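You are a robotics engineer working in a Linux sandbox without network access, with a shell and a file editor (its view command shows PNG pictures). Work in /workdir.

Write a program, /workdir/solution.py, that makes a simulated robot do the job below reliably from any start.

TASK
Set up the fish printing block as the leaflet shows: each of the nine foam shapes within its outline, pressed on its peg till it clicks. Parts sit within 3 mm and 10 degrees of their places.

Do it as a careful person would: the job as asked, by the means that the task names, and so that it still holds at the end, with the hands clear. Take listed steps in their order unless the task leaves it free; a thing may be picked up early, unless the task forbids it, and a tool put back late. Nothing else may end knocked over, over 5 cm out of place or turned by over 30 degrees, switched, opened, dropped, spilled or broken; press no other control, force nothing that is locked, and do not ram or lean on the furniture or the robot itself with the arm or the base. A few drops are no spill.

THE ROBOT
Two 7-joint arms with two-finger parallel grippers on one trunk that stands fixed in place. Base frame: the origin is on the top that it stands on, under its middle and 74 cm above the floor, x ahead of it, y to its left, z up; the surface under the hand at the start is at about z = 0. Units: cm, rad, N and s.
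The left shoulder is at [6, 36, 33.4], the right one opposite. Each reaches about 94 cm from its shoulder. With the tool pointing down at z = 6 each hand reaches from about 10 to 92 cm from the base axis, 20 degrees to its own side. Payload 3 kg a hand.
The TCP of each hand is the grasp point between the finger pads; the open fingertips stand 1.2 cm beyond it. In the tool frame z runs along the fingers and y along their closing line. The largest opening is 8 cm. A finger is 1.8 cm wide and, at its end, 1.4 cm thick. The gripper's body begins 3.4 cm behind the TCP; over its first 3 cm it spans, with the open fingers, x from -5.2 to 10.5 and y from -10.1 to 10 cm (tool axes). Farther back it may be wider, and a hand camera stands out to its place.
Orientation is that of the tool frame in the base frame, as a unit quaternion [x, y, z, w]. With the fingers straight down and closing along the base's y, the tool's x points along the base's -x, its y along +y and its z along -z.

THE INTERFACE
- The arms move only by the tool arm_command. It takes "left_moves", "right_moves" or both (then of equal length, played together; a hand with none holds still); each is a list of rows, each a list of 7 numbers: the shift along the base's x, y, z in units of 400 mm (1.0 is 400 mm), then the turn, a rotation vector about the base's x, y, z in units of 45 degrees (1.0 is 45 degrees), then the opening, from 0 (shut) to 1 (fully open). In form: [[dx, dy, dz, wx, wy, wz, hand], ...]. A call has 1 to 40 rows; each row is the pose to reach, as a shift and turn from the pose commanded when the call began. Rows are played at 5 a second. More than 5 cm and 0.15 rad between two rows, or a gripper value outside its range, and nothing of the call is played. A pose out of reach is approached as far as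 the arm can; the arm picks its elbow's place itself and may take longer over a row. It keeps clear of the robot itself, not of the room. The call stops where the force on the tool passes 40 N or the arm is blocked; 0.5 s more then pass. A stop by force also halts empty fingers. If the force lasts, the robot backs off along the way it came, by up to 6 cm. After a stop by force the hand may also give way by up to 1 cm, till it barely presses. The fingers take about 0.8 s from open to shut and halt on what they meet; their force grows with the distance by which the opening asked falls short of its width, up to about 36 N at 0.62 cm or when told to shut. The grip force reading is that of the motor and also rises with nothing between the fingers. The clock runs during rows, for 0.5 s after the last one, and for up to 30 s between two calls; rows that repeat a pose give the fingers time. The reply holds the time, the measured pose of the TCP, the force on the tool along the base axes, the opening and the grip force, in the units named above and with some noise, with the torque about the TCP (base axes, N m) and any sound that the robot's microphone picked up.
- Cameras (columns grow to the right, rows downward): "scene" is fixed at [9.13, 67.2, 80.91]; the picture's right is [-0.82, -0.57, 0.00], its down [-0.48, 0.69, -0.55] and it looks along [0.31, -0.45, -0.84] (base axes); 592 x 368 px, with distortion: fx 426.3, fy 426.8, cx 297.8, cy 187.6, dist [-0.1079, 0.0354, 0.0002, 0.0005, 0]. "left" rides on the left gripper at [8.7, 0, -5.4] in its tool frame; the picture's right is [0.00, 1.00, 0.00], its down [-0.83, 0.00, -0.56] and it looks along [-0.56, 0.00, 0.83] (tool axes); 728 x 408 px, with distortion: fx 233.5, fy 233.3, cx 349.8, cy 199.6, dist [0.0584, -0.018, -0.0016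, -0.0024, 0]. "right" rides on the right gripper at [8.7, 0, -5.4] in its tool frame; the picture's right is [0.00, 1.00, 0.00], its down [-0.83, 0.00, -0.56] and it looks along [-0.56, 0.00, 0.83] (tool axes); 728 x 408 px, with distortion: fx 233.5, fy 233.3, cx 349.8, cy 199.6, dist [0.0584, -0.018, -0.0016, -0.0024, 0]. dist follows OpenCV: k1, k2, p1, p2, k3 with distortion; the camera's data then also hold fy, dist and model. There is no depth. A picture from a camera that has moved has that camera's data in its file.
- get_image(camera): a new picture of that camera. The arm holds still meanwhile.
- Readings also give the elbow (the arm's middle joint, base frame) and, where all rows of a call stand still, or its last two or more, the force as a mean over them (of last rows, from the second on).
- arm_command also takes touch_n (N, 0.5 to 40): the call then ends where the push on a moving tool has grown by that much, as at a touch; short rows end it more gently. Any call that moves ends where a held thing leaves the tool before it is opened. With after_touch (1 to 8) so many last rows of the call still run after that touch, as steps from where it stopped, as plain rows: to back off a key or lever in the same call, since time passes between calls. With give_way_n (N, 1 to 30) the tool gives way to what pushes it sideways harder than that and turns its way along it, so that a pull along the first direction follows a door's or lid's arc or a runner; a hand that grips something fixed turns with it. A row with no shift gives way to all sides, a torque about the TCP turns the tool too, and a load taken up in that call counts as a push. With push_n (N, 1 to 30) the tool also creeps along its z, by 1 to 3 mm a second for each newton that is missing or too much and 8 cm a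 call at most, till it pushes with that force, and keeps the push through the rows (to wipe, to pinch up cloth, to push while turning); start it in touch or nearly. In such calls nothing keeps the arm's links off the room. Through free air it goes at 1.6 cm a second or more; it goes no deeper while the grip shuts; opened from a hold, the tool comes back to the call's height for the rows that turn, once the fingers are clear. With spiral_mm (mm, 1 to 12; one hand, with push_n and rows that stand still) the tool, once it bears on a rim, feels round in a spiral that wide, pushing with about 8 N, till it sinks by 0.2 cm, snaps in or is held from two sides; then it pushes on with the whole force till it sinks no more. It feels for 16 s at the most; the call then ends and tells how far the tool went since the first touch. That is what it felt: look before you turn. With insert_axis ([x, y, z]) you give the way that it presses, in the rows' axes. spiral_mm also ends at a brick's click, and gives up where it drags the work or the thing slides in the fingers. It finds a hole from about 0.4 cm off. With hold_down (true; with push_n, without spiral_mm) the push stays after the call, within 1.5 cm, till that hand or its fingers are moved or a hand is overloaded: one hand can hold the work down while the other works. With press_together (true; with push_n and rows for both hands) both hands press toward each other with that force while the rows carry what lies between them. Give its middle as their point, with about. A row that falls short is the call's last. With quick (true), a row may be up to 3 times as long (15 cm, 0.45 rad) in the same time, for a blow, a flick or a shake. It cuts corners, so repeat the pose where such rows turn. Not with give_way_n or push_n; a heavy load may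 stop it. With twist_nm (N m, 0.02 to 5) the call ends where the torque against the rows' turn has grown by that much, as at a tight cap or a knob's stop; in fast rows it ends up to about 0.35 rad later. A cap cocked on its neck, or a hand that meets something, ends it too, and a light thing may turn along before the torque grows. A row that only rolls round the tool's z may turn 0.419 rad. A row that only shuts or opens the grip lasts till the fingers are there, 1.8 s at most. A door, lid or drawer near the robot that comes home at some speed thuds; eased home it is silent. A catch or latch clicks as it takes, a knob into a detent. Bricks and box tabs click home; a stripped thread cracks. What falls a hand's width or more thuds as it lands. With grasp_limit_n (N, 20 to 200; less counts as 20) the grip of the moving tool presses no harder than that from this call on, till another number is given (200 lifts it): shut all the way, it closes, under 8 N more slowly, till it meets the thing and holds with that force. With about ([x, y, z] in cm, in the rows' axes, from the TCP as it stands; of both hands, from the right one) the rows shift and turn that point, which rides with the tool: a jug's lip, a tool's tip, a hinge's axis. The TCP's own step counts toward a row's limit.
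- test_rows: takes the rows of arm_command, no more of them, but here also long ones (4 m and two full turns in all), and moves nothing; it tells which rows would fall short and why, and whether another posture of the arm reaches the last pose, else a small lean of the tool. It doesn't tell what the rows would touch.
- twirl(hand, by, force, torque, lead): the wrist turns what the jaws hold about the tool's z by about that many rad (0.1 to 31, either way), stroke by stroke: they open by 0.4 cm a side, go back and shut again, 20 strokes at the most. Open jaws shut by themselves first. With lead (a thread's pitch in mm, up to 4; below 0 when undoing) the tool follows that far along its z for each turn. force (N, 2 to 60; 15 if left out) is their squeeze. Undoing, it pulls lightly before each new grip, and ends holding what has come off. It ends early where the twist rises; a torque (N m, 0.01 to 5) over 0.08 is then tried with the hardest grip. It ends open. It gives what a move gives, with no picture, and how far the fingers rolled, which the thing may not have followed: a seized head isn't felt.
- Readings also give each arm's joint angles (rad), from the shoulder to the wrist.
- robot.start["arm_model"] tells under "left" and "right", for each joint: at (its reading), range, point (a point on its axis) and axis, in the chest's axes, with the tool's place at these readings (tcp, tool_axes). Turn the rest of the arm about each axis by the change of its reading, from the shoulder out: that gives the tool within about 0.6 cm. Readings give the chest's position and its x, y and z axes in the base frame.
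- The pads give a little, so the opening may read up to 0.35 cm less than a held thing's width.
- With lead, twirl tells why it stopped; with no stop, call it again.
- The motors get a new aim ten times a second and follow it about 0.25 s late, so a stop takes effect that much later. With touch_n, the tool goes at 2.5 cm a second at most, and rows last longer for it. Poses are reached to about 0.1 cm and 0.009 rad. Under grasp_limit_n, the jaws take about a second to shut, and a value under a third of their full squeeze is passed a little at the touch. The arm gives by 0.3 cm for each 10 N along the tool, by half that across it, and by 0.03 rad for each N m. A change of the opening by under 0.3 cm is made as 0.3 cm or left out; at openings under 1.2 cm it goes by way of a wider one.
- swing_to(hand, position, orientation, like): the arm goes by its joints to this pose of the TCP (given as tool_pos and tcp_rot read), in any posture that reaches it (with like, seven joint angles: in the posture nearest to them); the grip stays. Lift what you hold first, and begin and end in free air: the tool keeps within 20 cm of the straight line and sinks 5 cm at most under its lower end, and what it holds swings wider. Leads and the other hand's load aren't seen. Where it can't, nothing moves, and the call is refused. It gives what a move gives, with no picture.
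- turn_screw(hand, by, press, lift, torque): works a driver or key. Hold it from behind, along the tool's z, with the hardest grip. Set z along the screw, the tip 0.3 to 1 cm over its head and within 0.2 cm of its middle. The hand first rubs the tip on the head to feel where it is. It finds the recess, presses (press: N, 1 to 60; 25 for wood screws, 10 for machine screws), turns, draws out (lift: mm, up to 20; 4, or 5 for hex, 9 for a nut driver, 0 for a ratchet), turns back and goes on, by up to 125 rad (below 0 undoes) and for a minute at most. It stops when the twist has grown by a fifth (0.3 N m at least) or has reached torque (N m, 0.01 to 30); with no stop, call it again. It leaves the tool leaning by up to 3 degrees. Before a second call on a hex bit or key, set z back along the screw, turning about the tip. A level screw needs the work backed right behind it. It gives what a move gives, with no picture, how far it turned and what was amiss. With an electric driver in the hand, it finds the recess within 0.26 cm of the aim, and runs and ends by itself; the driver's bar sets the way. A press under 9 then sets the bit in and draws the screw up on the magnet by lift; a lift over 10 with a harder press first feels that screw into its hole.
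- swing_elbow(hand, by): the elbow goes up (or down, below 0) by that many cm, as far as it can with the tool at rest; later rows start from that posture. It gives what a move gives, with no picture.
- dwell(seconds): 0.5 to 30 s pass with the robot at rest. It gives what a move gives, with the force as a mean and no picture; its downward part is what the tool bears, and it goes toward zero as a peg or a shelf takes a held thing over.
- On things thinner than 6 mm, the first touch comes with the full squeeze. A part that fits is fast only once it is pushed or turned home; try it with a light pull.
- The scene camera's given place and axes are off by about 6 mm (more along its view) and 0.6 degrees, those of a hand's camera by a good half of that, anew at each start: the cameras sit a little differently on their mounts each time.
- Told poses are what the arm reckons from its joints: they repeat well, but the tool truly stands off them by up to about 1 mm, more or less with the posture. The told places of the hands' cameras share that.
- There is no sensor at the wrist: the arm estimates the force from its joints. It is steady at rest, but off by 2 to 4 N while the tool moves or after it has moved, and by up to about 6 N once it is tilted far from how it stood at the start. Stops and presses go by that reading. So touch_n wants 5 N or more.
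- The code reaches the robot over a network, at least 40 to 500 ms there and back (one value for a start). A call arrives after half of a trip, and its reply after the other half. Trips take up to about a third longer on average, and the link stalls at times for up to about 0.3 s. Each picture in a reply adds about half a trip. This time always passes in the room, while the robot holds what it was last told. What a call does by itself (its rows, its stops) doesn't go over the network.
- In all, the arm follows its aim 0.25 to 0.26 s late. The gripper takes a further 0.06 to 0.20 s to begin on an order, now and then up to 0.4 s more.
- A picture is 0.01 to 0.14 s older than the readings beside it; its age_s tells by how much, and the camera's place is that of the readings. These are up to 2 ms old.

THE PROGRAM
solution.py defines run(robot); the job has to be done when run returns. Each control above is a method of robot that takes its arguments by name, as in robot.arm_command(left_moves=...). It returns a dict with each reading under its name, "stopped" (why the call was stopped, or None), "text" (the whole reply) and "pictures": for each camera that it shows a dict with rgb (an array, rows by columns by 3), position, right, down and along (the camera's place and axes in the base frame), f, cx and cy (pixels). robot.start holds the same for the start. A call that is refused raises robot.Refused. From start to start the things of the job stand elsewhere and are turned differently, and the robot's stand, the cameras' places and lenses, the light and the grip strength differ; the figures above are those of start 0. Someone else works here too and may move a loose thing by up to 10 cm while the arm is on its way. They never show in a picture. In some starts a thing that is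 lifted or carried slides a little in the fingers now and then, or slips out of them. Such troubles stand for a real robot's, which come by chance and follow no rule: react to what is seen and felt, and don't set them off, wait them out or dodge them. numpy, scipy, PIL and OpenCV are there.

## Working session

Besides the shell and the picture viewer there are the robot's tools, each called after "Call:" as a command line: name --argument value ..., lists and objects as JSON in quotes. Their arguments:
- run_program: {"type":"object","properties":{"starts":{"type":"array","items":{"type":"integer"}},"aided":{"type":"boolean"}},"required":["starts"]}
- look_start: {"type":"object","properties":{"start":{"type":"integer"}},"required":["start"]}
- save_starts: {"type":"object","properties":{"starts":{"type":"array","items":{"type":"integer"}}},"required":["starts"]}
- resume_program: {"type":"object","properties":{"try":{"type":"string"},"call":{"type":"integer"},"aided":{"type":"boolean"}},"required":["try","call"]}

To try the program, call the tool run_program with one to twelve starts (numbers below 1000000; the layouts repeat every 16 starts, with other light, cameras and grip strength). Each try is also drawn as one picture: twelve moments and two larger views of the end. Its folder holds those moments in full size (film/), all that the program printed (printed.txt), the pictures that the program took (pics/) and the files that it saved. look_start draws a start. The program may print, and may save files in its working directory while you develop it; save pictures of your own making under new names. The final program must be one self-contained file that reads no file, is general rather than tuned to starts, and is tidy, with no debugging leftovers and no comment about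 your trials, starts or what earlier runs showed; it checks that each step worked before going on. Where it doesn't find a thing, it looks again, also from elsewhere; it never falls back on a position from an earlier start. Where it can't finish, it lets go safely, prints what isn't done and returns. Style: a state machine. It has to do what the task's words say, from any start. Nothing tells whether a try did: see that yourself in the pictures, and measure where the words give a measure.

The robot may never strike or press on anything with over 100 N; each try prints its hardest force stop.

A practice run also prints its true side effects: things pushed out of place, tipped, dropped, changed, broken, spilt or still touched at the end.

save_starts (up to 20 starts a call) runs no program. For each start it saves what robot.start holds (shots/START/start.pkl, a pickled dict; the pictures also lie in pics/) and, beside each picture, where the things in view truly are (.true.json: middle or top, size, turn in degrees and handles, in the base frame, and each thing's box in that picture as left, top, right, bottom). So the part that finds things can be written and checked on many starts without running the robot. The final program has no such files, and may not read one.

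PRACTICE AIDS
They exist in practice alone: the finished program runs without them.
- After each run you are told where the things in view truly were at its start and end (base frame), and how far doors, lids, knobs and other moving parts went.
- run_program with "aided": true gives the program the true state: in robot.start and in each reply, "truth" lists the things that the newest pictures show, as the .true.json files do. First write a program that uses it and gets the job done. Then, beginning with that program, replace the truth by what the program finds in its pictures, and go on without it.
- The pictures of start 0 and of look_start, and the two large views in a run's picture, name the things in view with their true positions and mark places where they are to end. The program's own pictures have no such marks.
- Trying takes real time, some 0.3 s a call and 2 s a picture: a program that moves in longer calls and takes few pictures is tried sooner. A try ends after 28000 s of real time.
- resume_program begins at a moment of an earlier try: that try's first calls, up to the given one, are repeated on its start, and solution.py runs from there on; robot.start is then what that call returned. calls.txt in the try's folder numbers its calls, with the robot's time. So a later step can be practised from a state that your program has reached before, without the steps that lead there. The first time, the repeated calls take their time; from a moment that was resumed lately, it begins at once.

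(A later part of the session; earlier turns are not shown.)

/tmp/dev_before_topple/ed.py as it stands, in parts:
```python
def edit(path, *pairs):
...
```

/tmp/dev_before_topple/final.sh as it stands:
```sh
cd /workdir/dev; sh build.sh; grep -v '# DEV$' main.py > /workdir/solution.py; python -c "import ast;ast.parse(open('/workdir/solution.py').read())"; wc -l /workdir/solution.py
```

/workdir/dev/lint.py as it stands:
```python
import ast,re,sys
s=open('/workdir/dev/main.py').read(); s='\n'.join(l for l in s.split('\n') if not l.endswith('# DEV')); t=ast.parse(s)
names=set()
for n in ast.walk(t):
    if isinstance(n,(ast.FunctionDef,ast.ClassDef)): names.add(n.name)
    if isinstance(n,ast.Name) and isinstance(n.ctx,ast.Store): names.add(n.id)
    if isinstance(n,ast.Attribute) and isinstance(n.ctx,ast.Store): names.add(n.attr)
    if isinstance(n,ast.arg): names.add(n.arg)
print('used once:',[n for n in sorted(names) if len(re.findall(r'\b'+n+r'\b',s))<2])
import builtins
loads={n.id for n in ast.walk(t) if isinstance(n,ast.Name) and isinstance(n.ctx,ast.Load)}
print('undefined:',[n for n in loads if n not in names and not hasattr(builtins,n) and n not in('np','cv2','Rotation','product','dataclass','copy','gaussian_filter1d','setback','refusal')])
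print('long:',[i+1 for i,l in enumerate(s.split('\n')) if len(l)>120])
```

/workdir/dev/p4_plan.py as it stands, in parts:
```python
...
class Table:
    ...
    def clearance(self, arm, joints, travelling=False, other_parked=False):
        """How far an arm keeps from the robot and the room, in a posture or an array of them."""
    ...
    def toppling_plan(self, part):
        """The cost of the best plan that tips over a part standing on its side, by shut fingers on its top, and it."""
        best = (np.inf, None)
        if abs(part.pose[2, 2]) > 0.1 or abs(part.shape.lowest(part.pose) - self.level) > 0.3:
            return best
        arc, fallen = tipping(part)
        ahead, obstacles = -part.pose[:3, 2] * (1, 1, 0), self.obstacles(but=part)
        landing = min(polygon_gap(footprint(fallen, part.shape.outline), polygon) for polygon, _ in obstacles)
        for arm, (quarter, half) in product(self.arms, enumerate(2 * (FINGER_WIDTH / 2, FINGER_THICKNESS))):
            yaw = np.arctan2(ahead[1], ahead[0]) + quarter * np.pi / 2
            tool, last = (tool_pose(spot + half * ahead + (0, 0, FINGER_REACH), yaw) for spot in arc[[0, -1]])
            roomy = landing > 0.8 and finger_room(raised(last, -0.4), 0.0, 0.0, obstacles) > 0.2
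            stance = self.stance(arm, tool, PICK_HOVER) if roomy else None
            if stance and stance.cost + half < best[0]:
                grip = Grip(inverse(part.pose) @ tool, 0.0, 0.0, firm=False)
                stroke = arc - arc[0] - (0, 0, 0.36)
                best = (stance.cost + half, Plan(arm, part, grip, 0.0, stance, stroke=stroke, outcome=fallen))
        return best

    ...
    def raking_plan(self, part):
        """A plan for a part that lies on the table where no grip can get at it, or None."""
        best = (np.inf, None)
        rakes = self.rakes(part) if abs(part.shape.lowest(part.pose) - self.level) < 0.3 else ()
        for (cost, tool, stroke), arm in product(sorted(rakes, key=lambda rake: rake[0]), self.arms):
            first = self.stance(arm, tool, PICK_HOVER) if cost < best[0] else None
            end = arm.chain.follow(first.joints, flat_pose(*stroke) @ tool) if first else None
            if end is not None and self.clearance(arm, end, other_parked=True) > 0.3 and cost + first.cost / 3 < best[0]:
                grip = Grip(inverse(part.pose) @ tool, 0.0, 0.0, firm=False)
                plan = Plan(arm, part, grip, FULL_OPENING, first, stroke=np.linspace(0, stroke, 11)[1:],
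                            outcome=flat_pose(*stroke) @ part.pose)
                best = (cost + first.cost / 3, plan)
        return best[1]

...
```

```bash
cd /workdir && cat dev/exp4.py && cat dev/ed.py && cat dev/build.sh && cat dev/wrapper.py && ls dev/scenario.json; ls runs | tail -8
```

```text
import sys, io, contextlib, re, pickle; sys.path.insert(0, '/workdir/dev')
import main
from rec import Rec
def run(robot):
    robot=Rec(robot,False); st=pickle.load(open('/workdir/shots/209/start.pkl','rb')); now=robot.start
    robot.start=st; out=io.StringIO()
    try:
        with contextlib.redirect_stdout(out):
            J=robot.job=main.Job(robot); J.link.readings.update({k:v for k,v in now.items() if k!='pictures'})
            J.table.covered.append(J.to_do.pop(0)); J.arm=J.arms[1]
            for a in J.arms: a.set_opening(8.0)
            J.run()
    finally:
        robot.save(); open('notes.txt','w').write(out.getvalue())
        print('\n'.join(re.sub(r'\s+',' ',l)[:110] for l in out.getvalue().split('\n') if re.search('Setback|REFUSED|The |All nine|Not done',l))[:1500])
def edit(path, *pairs):
    s=open(path).read()
    for a,b in pairs:
        if isinstance(a,tuple):
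            i=s.index(a[0]); j=s.index(a[1],i) if a[1] else len(s); s=s[:i]+b+s[j:]
        else:
            assert s.count(a)==1,(a,s.count(a)); s=s.replace(a,b)
    open(path,'w').write(s)
cd /workdir/dev; cat p[0-9]_*.py > main.py
import sys, io, contextlib, re; sys.path.insert(0, '/workdir/dev')
import main
from rec import Rec
import inject
def run(robot):
    robot=Rec(robot,False); out=io.StringIO()
    try:
        with contextlib.redirect_stdout(out):
            robot.job=main.Job(robot); inject.install(robot); robot.job.run()
    finally:
        robot.save(); open('notes.txt','w').write(out.getvalue())
        L=[re.sub(r'\s+',' ',l).replace('Setback in ','')[:85] for l in out.getvalue().split('\n') if re.search('Setback|REFUSED|The |All nine|Not done|INJECT',l) and 'injected' not in l]
        print('\n'.join(L if len(L)<11 else L[:6]+[f'.. {len(L)} lines']+L[-3:]))
031_start211
031_start310
031_start314
031_start315
031_start317
032_start17
033_start19
035_start209ls: cannot access 'dev/scenario.json': No such file or directory
```

```bash
cd /workdir && cat dev/p3_arm.py && cat dev/z6.py && cat dev/z1.py && cat dev/v6.py
```

```text
# ---------------------------------------------------------------------------------------------
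# The arms
# ---------------------------------------------------------------------------------------------

DOWN = np.diag([-1.0, 1.0, -1.0, 1.0])
CAMERA_IN_TOOL = np.array([8.7, 0.0, -5.4])
CAMERA_TILT = np.radians(34.2)
FULL_OPENING = 8.0
FINGER_WIDTH, FINGER_THICKNESS, FINGER_REACH = 1.8, 1.4, 1.2

# A link's ball: the joint that it starts from, its shift along each joint's axis, its radius.
LINK_BALLS = np.array([
    (0, 33, 0, 0, 0, 0, 0, 0, 9.0), (0, 26, 0, 0, 0, 0, 0, 0, 7.5), (0, 19, 0, 0, 0, 0, 0, 0, 6.5),
    (0, 11, 0, 0, 0, 0, 0, 0, 6.5), (0, 0, 7, 0, 0, 0, 0, 0, 6.6), (0, 0, 0, 0, 0, 0, 0, 0, 6.0),
    (0, 0, -7, 0, 0, 0, 0, 0, 6.6), (0, 0, 0, -11, 0, 0, 0, 0, 6.5), (0, 0, 0, -21, 0, 0, 0, 0, 6.5),
    (3, 0, 0, 0, 6, 0, 0, 0, 7.0), (3, 0, 0, 0, -6, 0, 0, 0, 7.0), (4, 0, 0, 0, 0, 28, 0, 0, 7.0),
    (4, 0, 0, 0, 0, 18, 0, 0, 7.5), (4, 0, 0, 0, 0, 9, 7, 0, 5.0), (4, 0, 0, 0, 0, 9, -7, 0, 5.0),
    (4, 0, 0, 0, 0, 0, 8, 0, 5.0), (4, 0, 0, 0, 0, 0, -8, 0, 6.2), (4, 0, 0, 0, 0, 0, 0, 0, 6.0),
    (6, 0, 0, 0, 0, 0, 0, 14, 5.5), (6, 0, 0, 0, 0, 0, 0, 8, 5.5), (6, 0, 0, 0, 0, 0, 0, 2, 5.0)])
# A ball of the hand: its middle in the tool frame, its radius. The last one holds the fingertips and their load.
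# The three spots before it are those that the robot itself keeps away from the arms' feet.
HAND_BALLS = np.array([(x, y, -5.0, 1.6) for x in (-1.0, 1.0) for y in (-9.0, 9.0)]
                      + [(x, y, -5.2, 1.8) for x in (-1.5, 1.5) for y in (-4.5, 0.0, 4.5)]
                      + [(0, -8.0, -8.0, 2.8), (0, 8.0, -8.0, 2.8), (-3.5, 0, -7.5, 2.0), (8.9, 0, -6.0, 2.6),
                         (5.5, 0, -12.0, 3.2), (-5.0, 0, -12.0, 3.0),
                         (0, 0, 0, 0), (*CAMERA_IN_TOOL, 0), (-4.6, 0, -5.3, 0), (0, 0, -1.5, 3.6)])
RADII = np.r_[LINK_BALLS[:, -1], HAND_BALLS[:, -1]]
UPPER_ARM, LOWER_ARM, WRIST_AND_HAND, GUARDED = slice(0, 9), slice(9, None), slice(17, None), slice(-4, -1)
FINGERTIPS_RADIUS = 2.0
GUARD_HEIGHT, GUARD_RADIUS = 10.0, 11.25
FOOT = np.array([(-15.5, -9.6), (1, -9.6), (5.5, -5.3), (7.4, -1.8), (7.4, 1.8), (5.5, 5.3), (1, 9.6), (-15.5, 9.6)])


def tool_pose(position, yaw=0.0, tilt=0.0):
    """The tool pointing down, with its camera tilted toward the vertical, then turned by yaw."""
    return flat_pose(*position, yaw) @ twist_pose([0, 0, 0, 0, tilt, 0]) @ DOWN


def viewing_pose(target, distance, yaw=0.0, tilt=CAMERA_TILT):
    """The tool pose at which the hand camera looks straight at the target."""
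    offset = CAMERA_IN_TOOL + distance * np.array([-np.sin(CAMERA_TILT), 0, np.cos(CAMERA_TILT)])
    return tool_pose(target, yaw, tilt) @ flat_pose(*-offset)


def camera_pose(picture):
    pose = flat_pose(*picture["position"])
    pose[:3, :3] = Rotation.from_matrix(np.array([picture["right"], picture["down"], picture["along"]]).T).as_matrix()
    return pose


def rotations(axis, angles):
    x, y, z = axis
    cross = np.array([[0, -z, y], [z, 0, -x], [-y, x, 0]])
    return np.eye(3) + np.multiply.outer(np.sin(angles), cross) + np.multiply.outer(1 - np.cos(angles), cross @ cross)


def turned(matrices, vectors):
    return (matrices @ np.asarray(vectors)[..., None])[..., 0]


def angle_about(axis, start, end):
    """The turn about an axis that brings one vector toward another."""
    return np.arctan2(np.cross(start, end) @ axis, (start * end).sum(-1) - (start @ axis) * (end @ axis))


def angles_about_two(first, second, start, end, branch):
    """Turns about two crossing axes (the second one acts first) from one vector to another, and if they exist."""
    cosine, across = first @ second, np.cross(first, second)
    a = (end @ first - cosine * (start @ second)) / (1 - cosine ** 2)
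    b = (start @ second - cosine * (end @ first)) / (1 - cosine ** 2)
    square = ((start * start).sum(-1) - a * a - b * b - 2 * a * b * cosine) / (across @ across)
    between = (a[:, None] * first + b[:, None] * second
               + (branch * np.sqrt(np.maximum(square, 0)))[:, None] * across)
    return angle_about(first, between, end), angle_about(second, start, between), square > -1e-3


class Chain:
    """An arm's kinematics: three axes meet at the shoulder, the fifth and sixth at the wrist."""

    # Half of the third joint's range is used, so that the elbow stays up. Each joint keeps some room to its limits.
    LIMITS = np.array([np.inf, np.inf, 1.5, np.inf, np.inf, np.inf, np.inf])
    ROOM = np.array([0.15, 0.15, 0.1, 0.06, 0.15, 0.12, 0.2])
    ROLLS = np.r_[0.0, np.outer(np.r_[0.05, 0.12, np.arange(0.25, 3.1, 0.2)], (1, -1)).ravel()]

    def __init__(self, model, chest):
        self.zero = np.array(model["at"], float)
        self.low, self.high = np.clip(np.array(model["range"], float).T, -self.LIMITS, self.LIMITS)
        self.points = np.array(model["point"], float) + chest
        self.axes = unit(np.array(model["axis"], float))
        self.tool = flat_pose(*(np.array(model["tcp"]) + chest))
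        self.tool[:3, :3] = Rotation.from_matrix(np.array(model["tool_axes"]).T).as_matrix()
        self.shoulder, self.wrist = self.points[0], self.points[4]
        self.straight_wrist = wrap(self.zero[5] + angle_about(self.axes[5], self.axes[6], self.axes[4]), np.pi)

    def forward(self, joints):
        """The tool's pose, and a point and the axis of each joint, for a posture or an array of them."""
        pose = np.tile(np.eye(4), joints.shape[:-1] + (1, 1))
        rotation, shift = pose[..., :3, :3], pose[..., :3, 3]
        points, axes = np.empty((2,) + joints.shape + (3,))
        for i, (point, axis) in enumerate(zip(self.points, self.axes)):
            points[..., i, :], axes[..., i, :] = rotation @ point + shift, rotation @ axis
            rotation[:] = rotation @ rotations(axis, joints[..., i] - self.zero[i])
            shift[:] = points[..., i, :] - rotation @ point
        return pose @ self.tool, points, axes

    def balls(self, joints):
        """The middles of the balls that enclose the arm."""
        pose, points, axes = self.forward(joints)
        links = points[..., LINK_BALLS[:, 0].astype(int), :] - np.sign(self.axes[0, 2]) * LINK_BALLS[:, 1:8] @ axes
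        hand = HAND_BALLS[:, :3] @ pose[..., :3, :3].swapaxes(-1, -2) + pose[..., None, :3, 3]
        return np.concatenate([links, hand], axis=-2)

    def leeways(self, joints):
        """How far each joint is from its limits, and the wrist from straight, as shares of the room to keep."""
        return np.concatenate([np.minimum(joints - self.low, self.high - joints) / self.ROOM,
                               np.abs(joints[..., 5:6] - self.straight_wrist) / 0.18], axis=-1)

    def leeway(self, joints):
        return self.leeways(joints).min(-1)

    def follow(self, joints, target):
        """The posture in which a short straight move to the target ends, or None."""
        joints = np.array(joints, float)
        for _ in range(25):
            pose, points, axes = self.forward(joints)
            error = np.r_[(target[:3, 3] - pose[:3, 3]) / 30, turn_of(target @ inverse(pose))]
            if np.abs(error).max() < 2e-3:
                return joints if self.leeway(joints) > 0.5 else None
            jacobian = np.hstack([np.cross(axes, pose[:3, 3] - points) / 30, axes]).T
            step = jacobian.T @ np.linalg.solve(jacobian @ jacobian.T + 1e-3 * np.eye(6), error)
            joints += step * min(1.0, 0.15 / np.abs(step).max())
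        return None

    def awkwardness(self, joints):
        """0 for an upright arm with room in all joints."""
        tight = np.maximum(2.5 - self.leeways(joints), 0)
        stretch = np.maximum(1.0 - joints[..., 3], 0)
        return 0.8 * joints[..., 2] ** 2 + 0.25 * joints[..., 4] ** 2 + 0.25 * (tight ** 2).sum(-1) + 4 * stretch ** 2

    def postures(self, target):
        """The postures that reach a pose, the least awkward first."""
        axes, shoulder, wrist = self.axes, self.shoulder, self.wrist
        offset, reference = target[:3, 3] - shoulder, self.points[6] - wrist
        swivel = np.arctan2(offset[1], offset[0]) - np.arctan2(reference[1], reference[0])
        plain_roll = (yaw_of(target) - yaw_of(self.tool) - swivel) * np.sign(axes[6, 2])
        roll = np.tile(plain_roll + self.ROLLS, 4)
        wrist_branch, shoulder_branch = np.repeat([(1, 1), (1, -1), (-1, 1), (-1, -1)], len(self.ROLLS), axis=0).T
        whole = target @ inverse(self.tool)
        unroll = rotations(axes[6], -roll)
        rotation = whole[:3, :3] @ unroll
        span = carry(whole, self.points[6] + turned(unroll, wrist - self.points[6])) - shoulder

        fore, upper = wrist - self.points[3], shoulder - self.points[3]
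        lengths = np.linalg.norm([fore, upper], axis=1)
        cosine = (lengths @ lengths - (span * span).sum(1)) / (2 * lengths.prod())
        bend = angle_about(axes[3], fore, upper) - np.arccos(np.clip(cosine, -1, 1))
        seen = turned(rotations(axes[3], -bend), upper) - fore
        fifth, sixth, exists = angles_about_two(axes[4], axes[5], turned(rotation.transpose(0, 2, 1), -span), seen,
                                                wrist_branch)
        rest = rotation @ (rotations(axes[3], bend) @ rotations(axes[4], fifth)
                           @ rotations(axes[5], sixth)).transpose(0, 2, 1)
        first, second, _ = angles_about_two(axes[0], axes[1], np.tile(axes[2], (len(roll), 1)), rest @ axes[2],
                                            shoulder_branch)
        last = (rotations(axes[0], first) @ rotations(axes[1], second)).transpose(0, 2, 1) @ rest
        third = angle_about(axes[2], axes[1], last @ axes[1])

        middle = (self.low + self.high) / 2
        joints = middle + wrap(self.zero + np.c_[first, second, third, bend, fifth, sixth, roll] - middle)
        joints = joints[exists & (np.abs(cosine) < 0.995) & (self.leeway(joints) >= 1)]
        return joints[np.argsort(self.awkwardness(joints))]


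class Setback(Exception):
    """A step did not go as it should."""


class Refusal(Setback):
    """The robot turned a call down, and nothing moved."""


class Link:
    """The robot with its latest readings."""

    def __init__(self, robot):
        self.robot = robot
        self.readings = dict(robot.start)

    def call(self, control, **arguments):
        try:
            reply = getattr(self.robot, control)(**arguments)
        except self.robot.Refused as refusal:
            raise Refusal(f"{control} was refused: {refusal}") from refusal
        self.readings.update(reply)
        return reply


class Arm:
    def __init__(self, link, side):
        self.link, self.side = link, side
        self.chain = Chain(link.readings["arm_model"][side], np.array(link.readings["chest position"]))
        self.outward = np.sign(self.chain.shoulder[1])
        # At rest the first joint is turned inward, which takes the bulge of the shoulder out of the other arm's way.
        postures = self.chain.postures(tool_pose((39, 50 * self.outward, 50)))
        self.rest = postures[np.abs(postures[:, 0] - 0.5).argmin()]
        self.asked_opening = FULL_OPENING
        self.mount = inverse(self.pose) @ camera_pose(link.readings["pictures"][side])
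        self.calibrated = False
        self.table_tint = None
        self.level = 0.0
        self.unreached = []

    def reading(self, name):
        return np.array(self.link.readings[f"{self.side}_{name}"], float)

    @property
    def pose(self):
        pose = flat_pose(*self.reading("tool_pos"))
        pose[:3, :3] = Rotation.from_quat(self.reading("tcp_rot")).as_matrix()
        return pose

    @property
    def joints(self):
        return self.reading("joint angles")

    @property
    def opening(self):
        return float(self.reading("opening"))

    @property
    def push(self):
        return self.reading("ft_force")[2]

    def is_at(self, tool, shift=0.5, turn=0.04):
        return poses_agree(self.pose, tool, shift, turn)

    def balks_at(self, tool):
        """Whether the arm has already failed to come to much the same pose, or several times to the same spot."""
        near = [pose for pose in self.unreached if (np.abs(pose[:3, 3] - tool[:3, 3]) < (1.5, 1.5, 8.0)).all()]
        return len(near) > 2 or any(poses_agree(pose, tool, np.inf, 0.2) for pose in near)

    def look(self):
        picture = self.link.call("get_image", camera=self.side)["pictures"][self.side]
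        return View(picture, self.pose, self.mount, self.table_tint)

    def play(self, twists, **options):
        grip = float(np.clip(self.asked_opening / FULL_OPENING, 0, 1))
        rows = [(twist[:3] / 40).tolist() + (twist[3:] / (np.pi / 4)).tolist() + [grip] for twist in twists]
        return self.link.call("arm_command", **{f"{self.side}_moves": rows}, **options)

    def twist_to(self, tool):
        return np.r_[tool[:3, 3] - self.pose[:3, 3], turn_of(tool @ inverse(self.pose))]

    def move(self, tool, step=3.0, **options):
        """Goes to a pose along a straight line, in rows of the given length."""
        twist = self.twist_to(tool)
        count = max(np.linalg.norm(twist[:3]) / step, np.linalg.norm(twist[3:]) / 0.12, 1)
        count = min(int(np.ceil(count)), 40)
        return self.play(np.linspace(0, twist, count + 1)[1:], **options)

    def rise(self, height):
        return self.move(raised(self.pose, max(height, 0)), step=2.0)

    def set_opening(self, opening):
        self.asked_opening = opening
        return self.play(np.zeros((2, 6)))

    def swing(self, joints):
        tool = self.chain.forward(joints)[0]
        return self.link.call("swing_to", hand=self.side, position=tool[:3, 3].tolist(), like=joints.tolist(),
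                              orientation=Rotation.from_matrix(tool[:3, :3]).as_quat().tolist())
from z4 import *
B=pickle.load(open('bad1.pkl','rb'))+pickle.load(open('bad2.pkl','rb'))+[(17,1,flat_pose(16.6,36.4,0,np.radians(171)),0,1.2),(17,1,flat_pose(15.4,36.5,0,np.radians(186)),0,0)]
if len(sys.argv)>1: B=B[int(sys.argv[1])::2]
for s,k,pose,lg,rg in B:
    link,T,part,pl=setup(s,k,pose); t0=time.time(); p=T.plan_for([part],pl)
    if p and p.stroke is not None: d='RAKE %s lean %.2f shift %.1f along %s stance %.1f'%(p.arm.side,-lean(p.pick.tool),-carry(inverse(p.pick.tool),part.middle*(1,1,0)+(0,0,p.pick.tool[2,3]))@p.pick.tool[:3,:3].T@unit(np.cross(p.stroke[-1],(0,0,1))),p.stroke[-1].round(1),p.pick.cost)
    else: d='NONE' if p is None else 'neighbour' if p.part is not part else '%s grip %.1f stance %.1f lean %.2f at %s put lean %.2f'%(p.arm.side,p.grip.cost,p.pick.cost,-lean(p.pick.tool),p.pick.tool[:3,3].round(1),-lean(p.put.tool))
    print(s,k,pl.shape.name,pose[:2,3].round(1),'%.0f'%np.degrees(yaw_of(pose)),'leaf %.1f robot %.1f'%(lg,rg),d,'%.0fs'%(time.time()-t0),flush=True)
import numpy as np, sys
sys.path.insert(0,'/workdir')
import solution as S
D={
100:"26.0 -2.2 -121|29.4 3.5 -121|27.6 0.4 -122|26.0 -2.2 58|24.1 -5.3 -121|21.8 -9.2 -121|29.8 -4.9 -121|21.9 -0.1 -121|35.0 1.5 0|34.3 5.6 0",
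101:"25.4 9.5 34|19.9 5.8 36|22.9 7.8 34|25.4 9.5 -143|28.4 11.6 33|32.2 14.2 35|23.1 13.6 -146|28.3 6.0 34|14.6 5.9 0|15.7 9.9 0",
102:"31.3 -2.5 -81|30.2 4.1 -81|30.8 0.5 -83|31.3 -2.5 99|31.9 -6.1 -81|32.6 -10.6 -81|36.0 -2.1 -81|26.8 -3.6 99|35.8 6.1 0|32.6 8.9 0",
103:"27.9 2.0 -175|34.6 2.7 -175|31.0 2.3 -174|27.9 2.0 5|24.3 1.7 -175|19.8 1.3 -175|28.0 -2.7 -175|27.1 6.6 5|39.2 0.0 0|36.3 -3.0 0",
104:"34.5 -7.0 -97|35.3 -0.4 -96|34.9 -4.0 -97|34.5 -7.0 -97|34.1 -10.7 -97|33.6 -15.2 -97|39.1 -8.0 -97|29.9 -6.9 -97|41.2 0.0 0|38.9 3.5 0",
105:"26.4 -13.1 -13|19.9 -11.6 -13|23.4 -12.4 -14|26.4 -13.1 -13|29.9 -14.0 -13|34.4 -15.0 -13|27.9 -8.7 167|25.7 -17.7 167|16.4 -7.6 0|20.1 -5.7 0",
106:"34.2 -5.9 -26|28.3 -3.0 -26|31.5 -4.6 -26|34.2 -5.9 154|37.5 -7.5 -26|41.6 -9.5 -27|36.7 -1.9 154|32.6 -10.2 -26|25.7 1.7 0|29.8 2.7 0",
107:"39.5 -10.4 -89|39.4 -3.7 -89|39.5 -7.3 -88|39.5 -10.4 -89|39.6 -14.0 -89|39.7 -18.6 -89|44.2 -10.7 91|34.9 -10.9 -88|45.2 -2.5 0|42.4 0.7 0",
108:"29.8 -4.5 135|34.5 -9.3 134|32.0 -6.7 133|29.8 -4.5 -45|27.3 -2.0 135|24.1 1.3 135|26.2 -7.6 134|32.8 -1.0 135|31.2 -14.2 0|35.4 -14.5 0",
109:"26.7 3.6 -127|30.7 8.8 -128|28.5 6.0 -127|26.7 3.6 -127|24.5 0.7 -127|21.7 -2.9 -128|30.2 0.4 -127|22.8 6.0 -127|35.8 10.4 0|36.0 6.2 0",
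110:"39.9 9.9 179|46.6 9.7 179|43.0 9.8 179|39.9 9.9 -179|36.3 10.0 178|31.7 10.1 178|39.4 5.2 179|39.6 14.5 -1|50.8 6.5 0|47.6 3.9 0",
111:"22.2 -8.8 62|19.1 -14.6 62|20.7 -11.5 62|22.2 -8.8 62|23.8 -5.5 62|26.0 -1.5 63|18.2 -6.2 -118|26.4 -10.5 63|14.3 -17.1 0|13.4 -13.0 0",
}
P=S.PLACES; order=[P[0],P[2],P[3],P[4],P[1],P[6],P[5]]
for k,v in D.items():
    r=np.array([[float(x) for x in s.split()] for s in v.split('|')])
    B=S.inverse(S.flat_pose(r[0,0],r[0,1],0,np.radians(r[0,2])))
    loc=S.carry(B,S.at_height(r[1:,:2],0))[:,:2]
    e=[];a=[]
    for p,l,y in zip(order,loc,r[1:,2]):
        m=(p.outline.min(0)+p.outline.max(0))/2
        e.append(np.linalg.norm(l-m)); a.append(abs(np.degrees(S.wrap(np.radians(y-r[0,2]),p.shape.period))))
    for p in P[7:]: e.append(np.linalg.norm(loc[7:]-p.peg,axis=1).min())
    print(k,'worst mm %.1f'%(10*max(e)),'worst deg %.0f'%max(a))
from data import *
import sys
# v6.py run t0 t1
R=Run(sys.argv[1]); t0,t1=map(float,sys.argv[2:4]); t=0
for i,(n,k,r) in enumerate(R.log):
    if not isinstance(r,str): t=r.get('t',t)
    if not t0<=t<=t1: continue
    if isinstance(r,str): print(i,'REFUSED',np.round(k.get('position',0),1),np.round(k.get('like',0),2)); continue
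    if n=='get_image': print(i,'pic',R.snaps[i]['state']); continue
    h=k.get('hand') or ('left' if 'left_moves' in k else 'right')
    rows=k.get(h+'_moves',[])
    print(i,n[:5],h[0],len(rows),r['t'],'ask',(np.array(rows[-1][:3])*40).round(1) if rows else np.round(k['like'],2),r[h+'_tool_pos'],'F',r[h+'_ft_force'],'op',r[h+'_opening'],'q',np.array(r[h+'_joint angles']), (r['stopped'] or '')[:90], r.get('heard','') or '', [l for l in r['text'].split('\n') if 'short' in l or 'reach' in l][:1])
```

```bash
cd /workdir/dev && cat > e.py <<'EOF'
from ed import edit
edit('p4_plan.py',
('''        """The cost of the best plan that tips over a part standing on its side, by shut fingers on its top, and it."""''',
 '''        """The cost of the best plan that tips a standing part over with shut fingers on its top, and that plan."""'''),
('''            if end is not None and self.clearance(arm, end, other_parked=True) > 0.3 and cost + first.cost / 3 < best[0]:
''','''            free = end is not None and self.clearance(arm, end, other_parked=True) > 0.3
            if free and cost + first.cost / 3 < best[0]:
'''))
EOF
python e.py && sh final.sh && cd .. && python dev/lint.py; cp dev/exp4.py solution.py
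```

```text
2105 /workdir/solution.py
used once: []
undefined: []
long: []
```

Call:
resume_program --try "031_start209" --call 70 --aided true

```text
start 209: the program ran to its end; ended at 592 s after 244 calls; force stops 0; side effects: none; picture: runs/036_start209/film.png
truly, at the start (base frame, cm): printing block middle [23.3, 0.0, 1.7], turned 94.0 degrees; fish head middle [40.9, -19.7, 0.9], turned 115.0 degrees; yellow stripe middle [46.1, 11.0, 0.9], turned 59.0 degrees; red stripe middle [37.4, -29.1, 0.9], turned -86.0 degrees; green stripe middle [37.9, 25.8, 0.9], turned -79.0 degrees; fish tail middle [18.1, 28.6, 0.9], turned 177.0 degrees; large fin middle [26.6, -36.9, 0.9], turned -93.0 degrees; small fin middle [16.5, 19.9, 0.9], turned -18.0 degrees; bubble middle [38.5, -1.8, 0.9], turned -135.0 degrees; bubble middle [36.4, -13.7, 0.9], turned -11.0 degrees; printing block leaflet middle [63.6, 0.1, 13.3], turned -84.0 degrees
truly, at the end (base frame, cm): printing block middle [23.3, 0.0, 1.7], turned 94.0 degrees; fish head middle [23.7, -6.7, 3.5], turned 93.0 degrees; yellow stripe middle [46.1, 11.0, 0.9], turned 59.0 degrees; red stripe middle [37.4, -29.1, 0.9], turned -86.0 degrees; green stripe middle [37.9, 25.8, 0.9], turned -79.0 degrees; fish tail middle [15.4, 33.3, 0.9], turned 167.0 degrees; large fin middle [26.6, -36.9, 0.9], turned -93.0 degrees; small fin middle [16.5, 19.9, 0.9], turned -18.0 degrees; bubble middle [38.5, -1.8, 0.9], turned -135.0 degrees; bubble middle [36.4, -13.7, 0.9], turned -11.0 degrees
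 REFUSED swing_to it found no way there; nothing moved
 REFUSED swing_to it found no way there; nothing moved
 REFUSED swing_to it found no way there; nothing moved
 184.0 s Setback in approach: no free way
 REFUSED swing_to it found no way there; nothing moved
 REFUSED swing_to it found no way there; nothing moved
 REFUSED swing_to it found no way there; nothing moved
 207.6 s Setback in approach: no free way
 REFUSED swing_to it found no way there; nothing moved
 REFUSED swing_to it found no way there; nothing moved
 REFUSED swing_to it found no way there; nothing moved
 237.1 s Setback in approach: no free way
 REFUSED swing_to it found no way there; nothing moved
 REFUSED swing_to it found no way there; nothing moved
 REFUSED swing_to it found no way there; nothing moved
 262.6 s Setback in approach: no free way
 REFUSED swing_to it found no way there; nothing moved
 REFUSED swing_to it found no way there; nothing moved
 REFUSED swing_to it found no way there; nothing moved
 284.1 s Setback in approach: no free way
 324.1 s Setback in push: stopped in row 4 (right hand): the force on the tool changed by as much as was asked
 359.4 s Setback in choose: no way to take the tail
 377.7 s Setback in choose: no way to take the tail
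 395.7 s Setback in choose: no way to take the tail
 414.2 s Setback in choose: no way to take the tail
 432.4 s Setback in choose: no way to take the tail
 450.3 s Setback in choose: no way to take the tail
 469.8 s Setback in choose: no way to take
```

```bash
cd /workdir && ls runs/036_start209 runs/036_start209/pics | head -30; grep -v "^ *[0-9.]* s  \(choose\|approach\|recover\|locate\|calibrate\|examine\)$" runs/036_start209/notes.txt | cut -c1-170 | head -70
```

```text
runs/036_start209:
calls.txt
film
film.png
log.pkl
notes.txt
pics
printed.txt
snaps.pkl
solution.py

runs/036_start209/pics:
091_right.json
091_right.png
098_right.json
098_right.png
100_right.json
100_right.png
104_left.json
104_left.png
106_left.json
106_left.png
109_left.json
109_left.png
111_left.json
111_left.png
113_left.json
113_left.png
116_left.json
116_left.png
   0 arm_c l t 121.2 [38.95, 50.0, 50.03] F [0.0, 1.0, -0.2] op 8.0 0.0 {'truth': [{'name': 'printing block', 'centre': [23.3, 0.0, 1.7], 'size': [27.0, 17.0, 3.4], 'yaw'
   1 arm_c r t 122.4 [27.41, -0.07, 31.33] F [-0.8, 1.0, -0.2] op 7.98 0.0 {'truth': [{'name': 'printing block', 'centre': [23.3, 0.0, 1.7], 'size': [27.0, 17.0, 3.4], 'y
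 122.4 s  clear_hands
   2 arm_c l t 123.4 [36.02, 49.98, 50.01] F [0.0, 0.1, 0.8] op 8.0 0.1 {'truth': [{'name': 'printing block', 'centre': [23.3, 0.0, 1.7], 'size': [27.0, 17.0, 3.4], 'yaw'
   3 arm_c r t 125.5 [24.29, -0.06, 37.52] F [-3.2, 0.7, 1.0] op 7.98 0.2 {'truth': [{'name': 'printing block', 'centre': [23.3, 0.0, 1.7], 'size': [27.0, 17.0, 3.4], 'ya
 125.5 s  survey
   4 swing r t 128.0 [28.64, -14.05, 35.95] F [-0.7, 1.4, 1.2] op 7.98 0.1 {'truth': [{'name': 'printing block', 'centre': [23.3, 0.0, 1.7], 'size': [27.0, 17.0, 3.4], 'y
   pic 5
   6 swing r t 130.2 [32.03, -17.97, 38.63] F [-1.8, 0.8, 0.0] op 7.98 0.1 {'truth': [{'name': 'printing block', 'centre': [23.3, 0.0, 1.7], 'size': [27.0, 17.0, 3.4], 'y
   pic 7
   8 swing r t 132.7 [38.94, -50.03, 49.99] F [1.7, -0.1, 1.2] op 7.98 0.0 {'truth': [{'name': 'printing block', 'centre': [23.3, 0.0, 1.7], 'size': [27.0, 17.0, 3.4], 'y
   9 swing l t 134.7 [28.54, 13.99, 35.88] F [1.0, 0.2, 1.7] op 8.0 0.1 {'truth': [{'name': 'printing block', 'centre': [23.3, 0.0, 1.7], 'size': [27.0, 17.0, 3.4], 'yaw'
   pic 10
   11 swing l t 136.9 [31.98, 17.97, 38.66] F [-2.5, -1.0, 0.3] op 8.0 0.1 {'truth': [{'name': 'printing block', 'centre': [23.3, 0.0, 1.7], 'size': [27.0, 17.0, 3.4], 'y
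   pic 12
   13 swing l t 141.2 [26.95, -0.83, 14.26] F [-2.6, -0.8, 0.9] op 8.0 0.0 {'truth': [{'name': 'printing block', 'centre': [23.3, 0.0, 1.7], 'size': [27.0, 17.0, 3.4], 'y
   pic 14
   15 swing l t 144.6 [23.19, -1.35, 11.27] F [1.5, -0.2, 0.6] op 8.0 0.1 {'truth': [{'name': 'printing block', 'centre': [23.3, 0.0, 1.7], 'size': [27.0, 17.0, 3.4], 'ya
   pic 16
   17 swing l t 148.5 [23.12, -0.23, 11.27] F [-1.8, 1.0, 0.7] op 8.0 0.1 {'truth': [{'name': 'printing block', 'centre': [23.3, 0.0, 1.7], 'size': [27.0, 17.0, 3.4], 'ya
   pic 18
   19 swing l t 151.0 [22.53, -0.82, 10.45] F [0.0, -0.8, 0.9] op 8.0 0.0 {'truth': [{'name': 'printing block', 'centre': [23.3, 0.0, 1.7], 'size': [27.0, 17.0, 3.4], 'ya
   pic 20
 151.0 s  mount [-0.03  0.44  1.15] level 0.06 misfit 0.27 views 4
   21 swing l t 154.5 [44.51, 15.16, 33.09] F [-0.1, 0.8, -0.8] op 8.0 0.1 {'truth': [{'name': 'printing block', 'centre': [23.3, 0.0, 1.7], 'size': [27.0, 17.0, 3.4], 'y
   22 swing l t 156.5 [38.96, 49.99, 50.02] F [-0.2, -0.5, -0.4] op 8.0 0.0 {'truth': [{'name': 'printing block', 'centre': [23.3, 0.0, 1.7], 'size': [27.0, 17.0, 3.4], '
   23 swing r t 159.3 [27.36, 0.0, 14.29] F [-1.9, -0.8, 0.2] op 7.98 0.2 {'truth': [{'name': 'printing block', 'centre': [23.3, 0.0, 1.7], 'size': [27.0, 17.0, 3.4], 'ya
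   pic 24
   25 swing r t 162.5 [23.62, -0.65, 11.25] F [0.2, 0.9, -0.2] op 7.98 0.0 {'truth': [{'name': 'printing block', 'centre': [23.3, 0.0, 1.7], 'size': [27.0, 17.0, 3.4], 'y
   pic 26
   27 swing r t 166.4 [23.59, 0.46, 11.22] F [-1.1, 2.2, 1.8] op 7.98 0.0 {'truth': [{'name': 'printing block', 'centre': [23.3, 0.0, 1.7], 'size': [27.0, 17.0, 3.4], 'ya
   pic 28
   29 swing r t 169.6 [23.01, -0.01, 10.41] F [0.6, -0.6, 0.1] op 7.98 0.0 {'truth': [{'name': 'printing block', 'centre': [23.3, 0.0, 1.7], 'size': [27.0, 17.0, 3.4], 'y
   pic 30
 169.6 s  mount [-0.08  0.02 -0.5 ] level 0.05 misfit 0.31 views 4
 169.6 s  tail: left aside False at [16.7 35.9  0.1] grip 0.0 leans -1.00 9.00
   31 swing r t 177.0 [44.78, -16.1, 33.33] F [-0.8, 0.7, 1.1] op 7.98 0.0 {'truth': [{'name': 'printing block', 'centre': [23.3, 0.0, 1.7], 'size': [27.0, 17.0, 3.4], 'y
   32 swing r t 179.0 [38.94, -50.02, 49.97] F [-0.2, 0.3, 1.1] op 7.98 0.0 {'truth': [{'name': 'printing block', 'centre': [23.3, 0.0, 1.7], 'size': [27.0, 17.0, 3.4], '
   REFUSED swing_to it found no way there; nothing moved
   34 swing l t 182.1 [30.04, 44.49, 24.74] F [-1.7, -2.1, 0.1] op 8.0 0.0 {'truth': [{'name': 'printing block', 'centre': [23.3, 0.0, 1.7], 'size': [27.0, 17.0, 3.4], 'y
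   REFUSED swing_to it found no way there; nothing moved
   36 swing l t 184.0 [26.92, 42.34, 15.25] F [-2.0, -2.2, 0.6] op 8.0 0.0 {'truth': [{'name': 'printing block', 'centre': [23.3, 0.0, 1.7], 'size': [27.0, 17.0, 3.4], 'y
   REFUSED swing_to it found no way there; nothing moved
 184.0 s  Setback in approach: no free way
   38 arm_c l t 185.3 [26.94, 42.31, 16.2] F [-2.3, -1.9, -1.5] op 8.0 0.1 {'truth': [{'name': 'printing block', 'centre': [23.3, 0.0, 1.7], 'size': [27.0, 17.0, 3.4], 'y
   39 arm_c l t 186.6 [26.94, 42.31, 16.19] F [-2.4, -1.9, -1.5] op 8.0 0.0 {'truth': [{'name': 'printing block', 'centre': [23.3, 0.0, 1.7], 'size': [27.0, 17.0, 3.4], '
   pic 40
   41 swing l t 189.6 [35.17, 22.47, 22.35] F [-1.9, 0.3, -0.6] op 8.0 0.1 {'truth': [{'name': 'printing block', 'centre': [23.3, 0.0, 1.7], 'size': [27.0, 17.0, 3.4], 'y
   42 swing l t 192.0 [27.27, 0.04, 31.36] F [-0.5, -0.3, -1.1] op 8.0 0.0 {'truth': [{'name': 'printing block', 'centre': [23.3, 0.0, 1.7], 'size': [27.0, 17.0, 3.4], 'y
   pic 43
   44 swing l t 195.1 [28.65, -0.12, 22.55] F [-1.5, -2.3, 1.3] op 8.0 0.1 {'truth': [{'name': 'printing block', 'centre': [23.3, 0.0, 1.7], 'size': [27.0, 17.0, 3.4], 'y
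   45 swing l t 197.3 [27.35, 0.02, 14.3] F [-2.2, -0.6, 0.6] op 8.0 0.1 {'truth': [{'name': 'printing block', 'centre': [23.3, 0.0, 1.7], 'size': [27.0, 17.0, 3.4], 'yaw
   pic 46
 197.3 s  block found [-0.16 -0.06  0.03]
 197.3 s  tail: left aside False at [16.6 36.3  0.1] grip 0.0 leans -1.00 9.00
   REFUSED swing_to it found no way there; nothing moved
   48 swing l t 205.7 [34.14, 4.19, 15.87] F [-0.4, -1.5, -0.1] op 8.0 0.1 {'truth': [{'name': 'printing block', 'centre': [23.3, 0.0, 1.7], 'size': [27.0, 17.0, 3.4], 'y
   REFUSED swing_to it found no way there; nothing moved
   50 swing l t 207.6 [32.75, 26.05, 13.77] F [-1.4, -1.9, -1.2] op 8.0 0.1 {'truth': [{'name': 'printing block', 'centre': [23.3, 0.0, 1.7], 'size': [27.0, 17.0, 3.4], '
   REFUSED swing_to it found no way there; nothing moved
 207.6 s  Setback in approach: no free way
   52 arm_c l t 208.9 [32.69, 26.07, 14.76] F [-2.4, -0.3, -1.8] op 8.0 0.1 {'truth': [{'name': 'printing block', 'centre': [23.3, 0.0, 1.7], 'size': [27.0, 17.0, 3.4], '
   53 arm_c l t 210.1 [32.69, 26.08, 14.75] F [-2.3, -0.2, -1.8] op 8.0 0.1 {'truth': [{'name': 'printing block', 'centre': [23.3, 0.0, 1.7], 'size': [27.0, 17.0, 3.4], '
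   pic 54
   55 swing l t 212.7 [33.73, 12.63, 22.65] F [-1.5, -0.3, -1.0] op 8.0 0.1 {'truth': [{'name': 'printing block', 'centre': [23.3, 0.0, 1.7], 'size': [27.0, 17.0, 3.4], '
   56 swing l t 215.0 [27.34, -0.14, 31.35] F [-0.9, -1.1, -0.5] op 8.0 0.0 {'truth': [{'name': 'printing block', 'centre': [23.3, 0.0, 1.7], 'size': [27.0, 17.0, 3.4], '
   pic 57
   58 swing l t 218.1 [28.66, -0.21, 22.46] F [-0.7, -1.8, 0.0] op 8.0 0.1 {'truth': [{'name': 'printing block', 'centre': [23.3, 0.0, 1.7], 'size': [27.0, 17.0, 3.4], 'y
   59 swing l t 220.3 [27.35, 0.07, 14.25] F [-2.1, -0.4, 0.5] op 8.0 0.0 {'truth': [{'name': 'printing block', 'centre': [23.3, 0.0, 1.7], 'size': [27.0, 17.0, 3.4], 'ya
   pic 60
```

View /workdir/runs/036_start209/film.png

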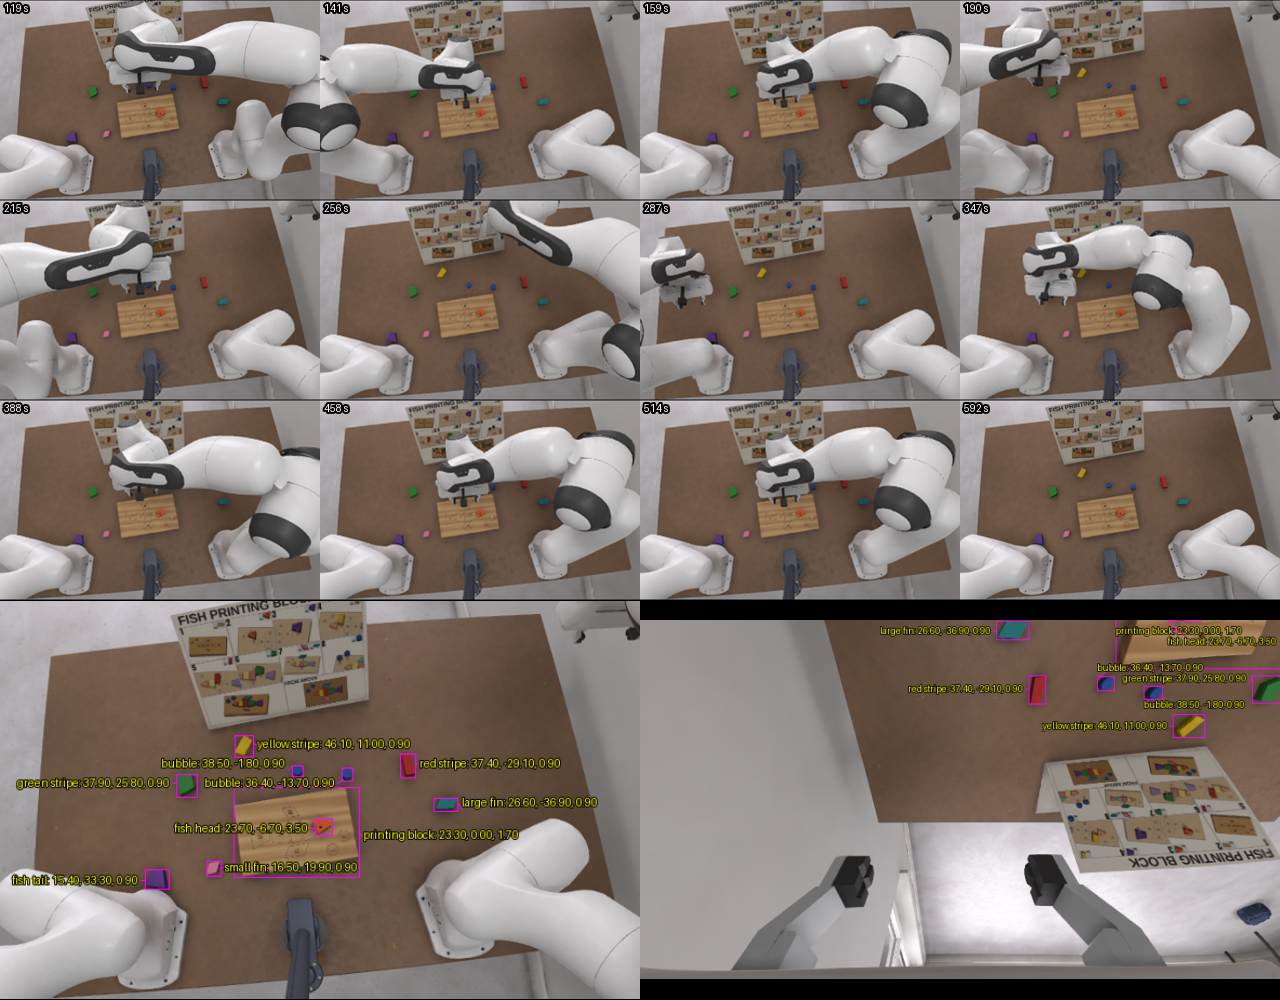

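```bash
cd /workdir && grep -E "tail:|Setback|lying|examined" runs/036_start209/notes.txt | cut -c1-150 | head -30; cd dev; python v6.py 036_start209 176 186 | cut -c1-230; python v6.py 036_start209 300 330 | cut -c1-260
```

```text
 169.6 s  tail: left aside False at [16.7 35.9  0.1] grip 0.0 leans -1.00 9.00
 184.0 s  Setback in approach: no free way
 197.3 s  tail: left aside False at [16.6 36.3  0.1] grip 0.0 leans -1.00 9.00
 207.6 s  Setback in approach: no free way
 220.3 s  tail: right aside False at [16.6 36.3  0.1] grip 0.0 leans -1.00 9.00
 237.1 s  Setback in approach: no free way
 247.9 s  tail: left aside False at [16.5 36.3  0.1] grip 0.0 leans -1.00 9.00
 262.6 s  Setback in approach: no free way
 273.8 s  tail: left aside False at [16.6 36.4  0.1] grip 0.0 leans -1.00 9.00
 284.1 s  Setback in approach: no free way
 297.1 s  tail: right aside False at [16.7 36.2  0.1] grip 0.0 leans -1.00 9.00
 313.2 s  lying: sure True share 0.94 socket 0.00
 313.2 s  tail: right aside False at [16.6 36.4  0.1] grip 0.0 leans -1.00 9.00
 319.5 s  lying: sure True share 0.92 socket 0.00
 324.1 s  Setback in push: stopped in row 4 (right hand): the force on the tool changed by as much as was asked; the commanded pose now lies on the ro
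 337.7 s  tail: right aside False at [16.6 36.5  0.1] grip 0.0 leans -1.00 9.00
 349.3 s  lying: sure True share 0.90 socket 0.00
 359.4 s  Setback in choose: no way to take the tail
 377.7 s  Setback in choose: no way to take the tail
 395.7 s  Setback in choose: no way to take the tail
 414.2 s  Setback in choose: no way to take the tail
 432.4 s  Setback in choose: no way to take the tail
 450.3 s  Setback in choose: no way to take the tail
 469.8 s  Setback in choose: no way to take the tail
 489.3 s  Setback in choose: no way to take the tail
 507.4 s  Setback in choose: no way to take the tail
 525.3 s  Setback in choose: no way to take the tail
 543.2 s  Setback in choose: no way to take the tail
 562.5 s  Setback in choose: no way to take the tail
 581.4 s  Setback in choose: no way to take the tail
31 swing r 0 177.0 ask [ 0.73 -0.37 -0.2   2.47 -0.22  1.    0.6 ] [44.78, -16.1, 33.33] F [-0.8, 0.7, 1.1] op 7.98 q [ 0.74 -0.38 -0.22  2.47 -0.22  1.    0.6 ]   []
32 swing r 0 179.0 ask [ 0.51 -0.81 -0.59  2.2  -0.42  1.65  0.05] [38.94, -50.02, 49.97] F [-0.2, 0.3, 1.1] op 7.98 q [ 0.46 -0.79 -0.56  2.21 -0.39  1.63  0.02]   []
33 REFUSED [17.7 36.2 11.8] [-0.51 -0.07  0.22  2.96  0.21  1.25  0.04]
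34 swing l 0 182.1 ask [ 0.17 -0.29 -0.31  2.61 -0.29  1.59  0.16] [30.04, 44.49, 24.74] F [-1.7, -2.1, 0.1] op 8.0 q [ 0.15 -0.29 -0.29  2.61 -0.29  1.59  0.16]   []
35 REFUSED [17.7 36.2 11.8] [-0.51 -0.07  0.22  2.96  0.21  1.25  0.04]
36 swing l 0 184.0 ask [-0.18 -0.08  0.05  2.74 -0.19  1.32 -0.01] [26.92, 42.34, 15.25] F [-2.0, -2.2, 0.6] op 8.0 q [-0.19 -0.08  0.06  2.74 -0.2   1.33 -0.02]   []
37 REFUSED [17.7 36.2 11.8] [-0.51 -0.07  0.22  2.96  0.21  1.25  0.04]
38 arm_c l 1 185.3 ask [0. 0. 1.] [26.94, 42.31, 16.2] F [-2.3, -1.9, -1.5] op 8.0 q [-0.19 -0.11  0.06  2.74 -0.19  1.35 -0.02]   []
106 swing l 0 304.5 ask [ 0.42 -0.31 -0.02  2.3  -0.    1.33  0.32] [44.31, 19.99, 35.88] F [-0.5, -3.2, -0.9] op 8.0 q [ 0.39 -0.31  0.    2.3   0.    1.33  0.31]   []
107 swing l 0 306.5 ask [ 0.51 -0.81 -0.59  2.2  -0.42  1.65  0.05] [39.03, 50.04, 49.96] F [0.5, -1.9, 0.4] op 8.0 q [ 0.47 -0.79 -0.56  2.21 -0.39  1.64  0.02]   []
108 swing r 0 309.8 ask [ 0.77  0.18 -0.17  1.58  0.16  1.58  0.5 ] [51.6, -0.63, 42.03] F [-0.6, 0.6, -0.3] op 7.98 q [ 0.77  0.18 -0.17  1.58  0.15  1.58  0.51]   []
109 swing r 0 313.2 ask [1.07 1.15 0.22 0.96 0.71 1.51 0.99] [17.65, 35.57, 11.83] F [-2.5, 0.4, 1.2] op 7.98 q [1.04 1.15 0.27 0.97 0.67 1.5  0.99]   []
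110 pic approach
111 swing r 0 319.5 ask [1.09 1.15 0.19 0.95 0.73 1.53 0.98] [17.55, 35.75, 11.84] F [-1.1, 2.1, 1.5] op 7.98 q [1.08 1.15 0.21 0.95 0.71 1.52 0.98]   []
112 pic approach
113 arm_c r 5 321.9 ask [-0.   0.  -7.1] [17.51, 35.73, 4.75] F [-2.0, 1.2, 1.6] op 7.98 q [1.09 1.33 0.22 0.8  0.69 1.51 0.96]   []
114 arm_c r 4 324.1 ask [ 0.  0. -3.] [17.52, 35.78, 1.92] F [-1.8, 1.4, 1.9] op 7.98 q [1.1  1.42 0.22 0.71 0.68 1.51 0.97] stopped in row 4 (right hand): the force on the tool changed by as much as was asked; the   []
115 arm_c r 7 326.4 ask [ 0.   0.  12.6] [17.54, 35.8, 14.52] F [-3.7, 1.4, 1.0] op 7.98 q [1.06 1.1  0.24 0.98 0.69 1.52 1.02]   []
116 arm_c r 2 327.6 ask [0. 0. 0.] [17.53, 35.81, 14.52] F [-3.6, 1.4, 1.1] op 7.98 q [1.06 1.1  0.24 0.98 0.7  1.52 1.02]   []
117 pic recover
```

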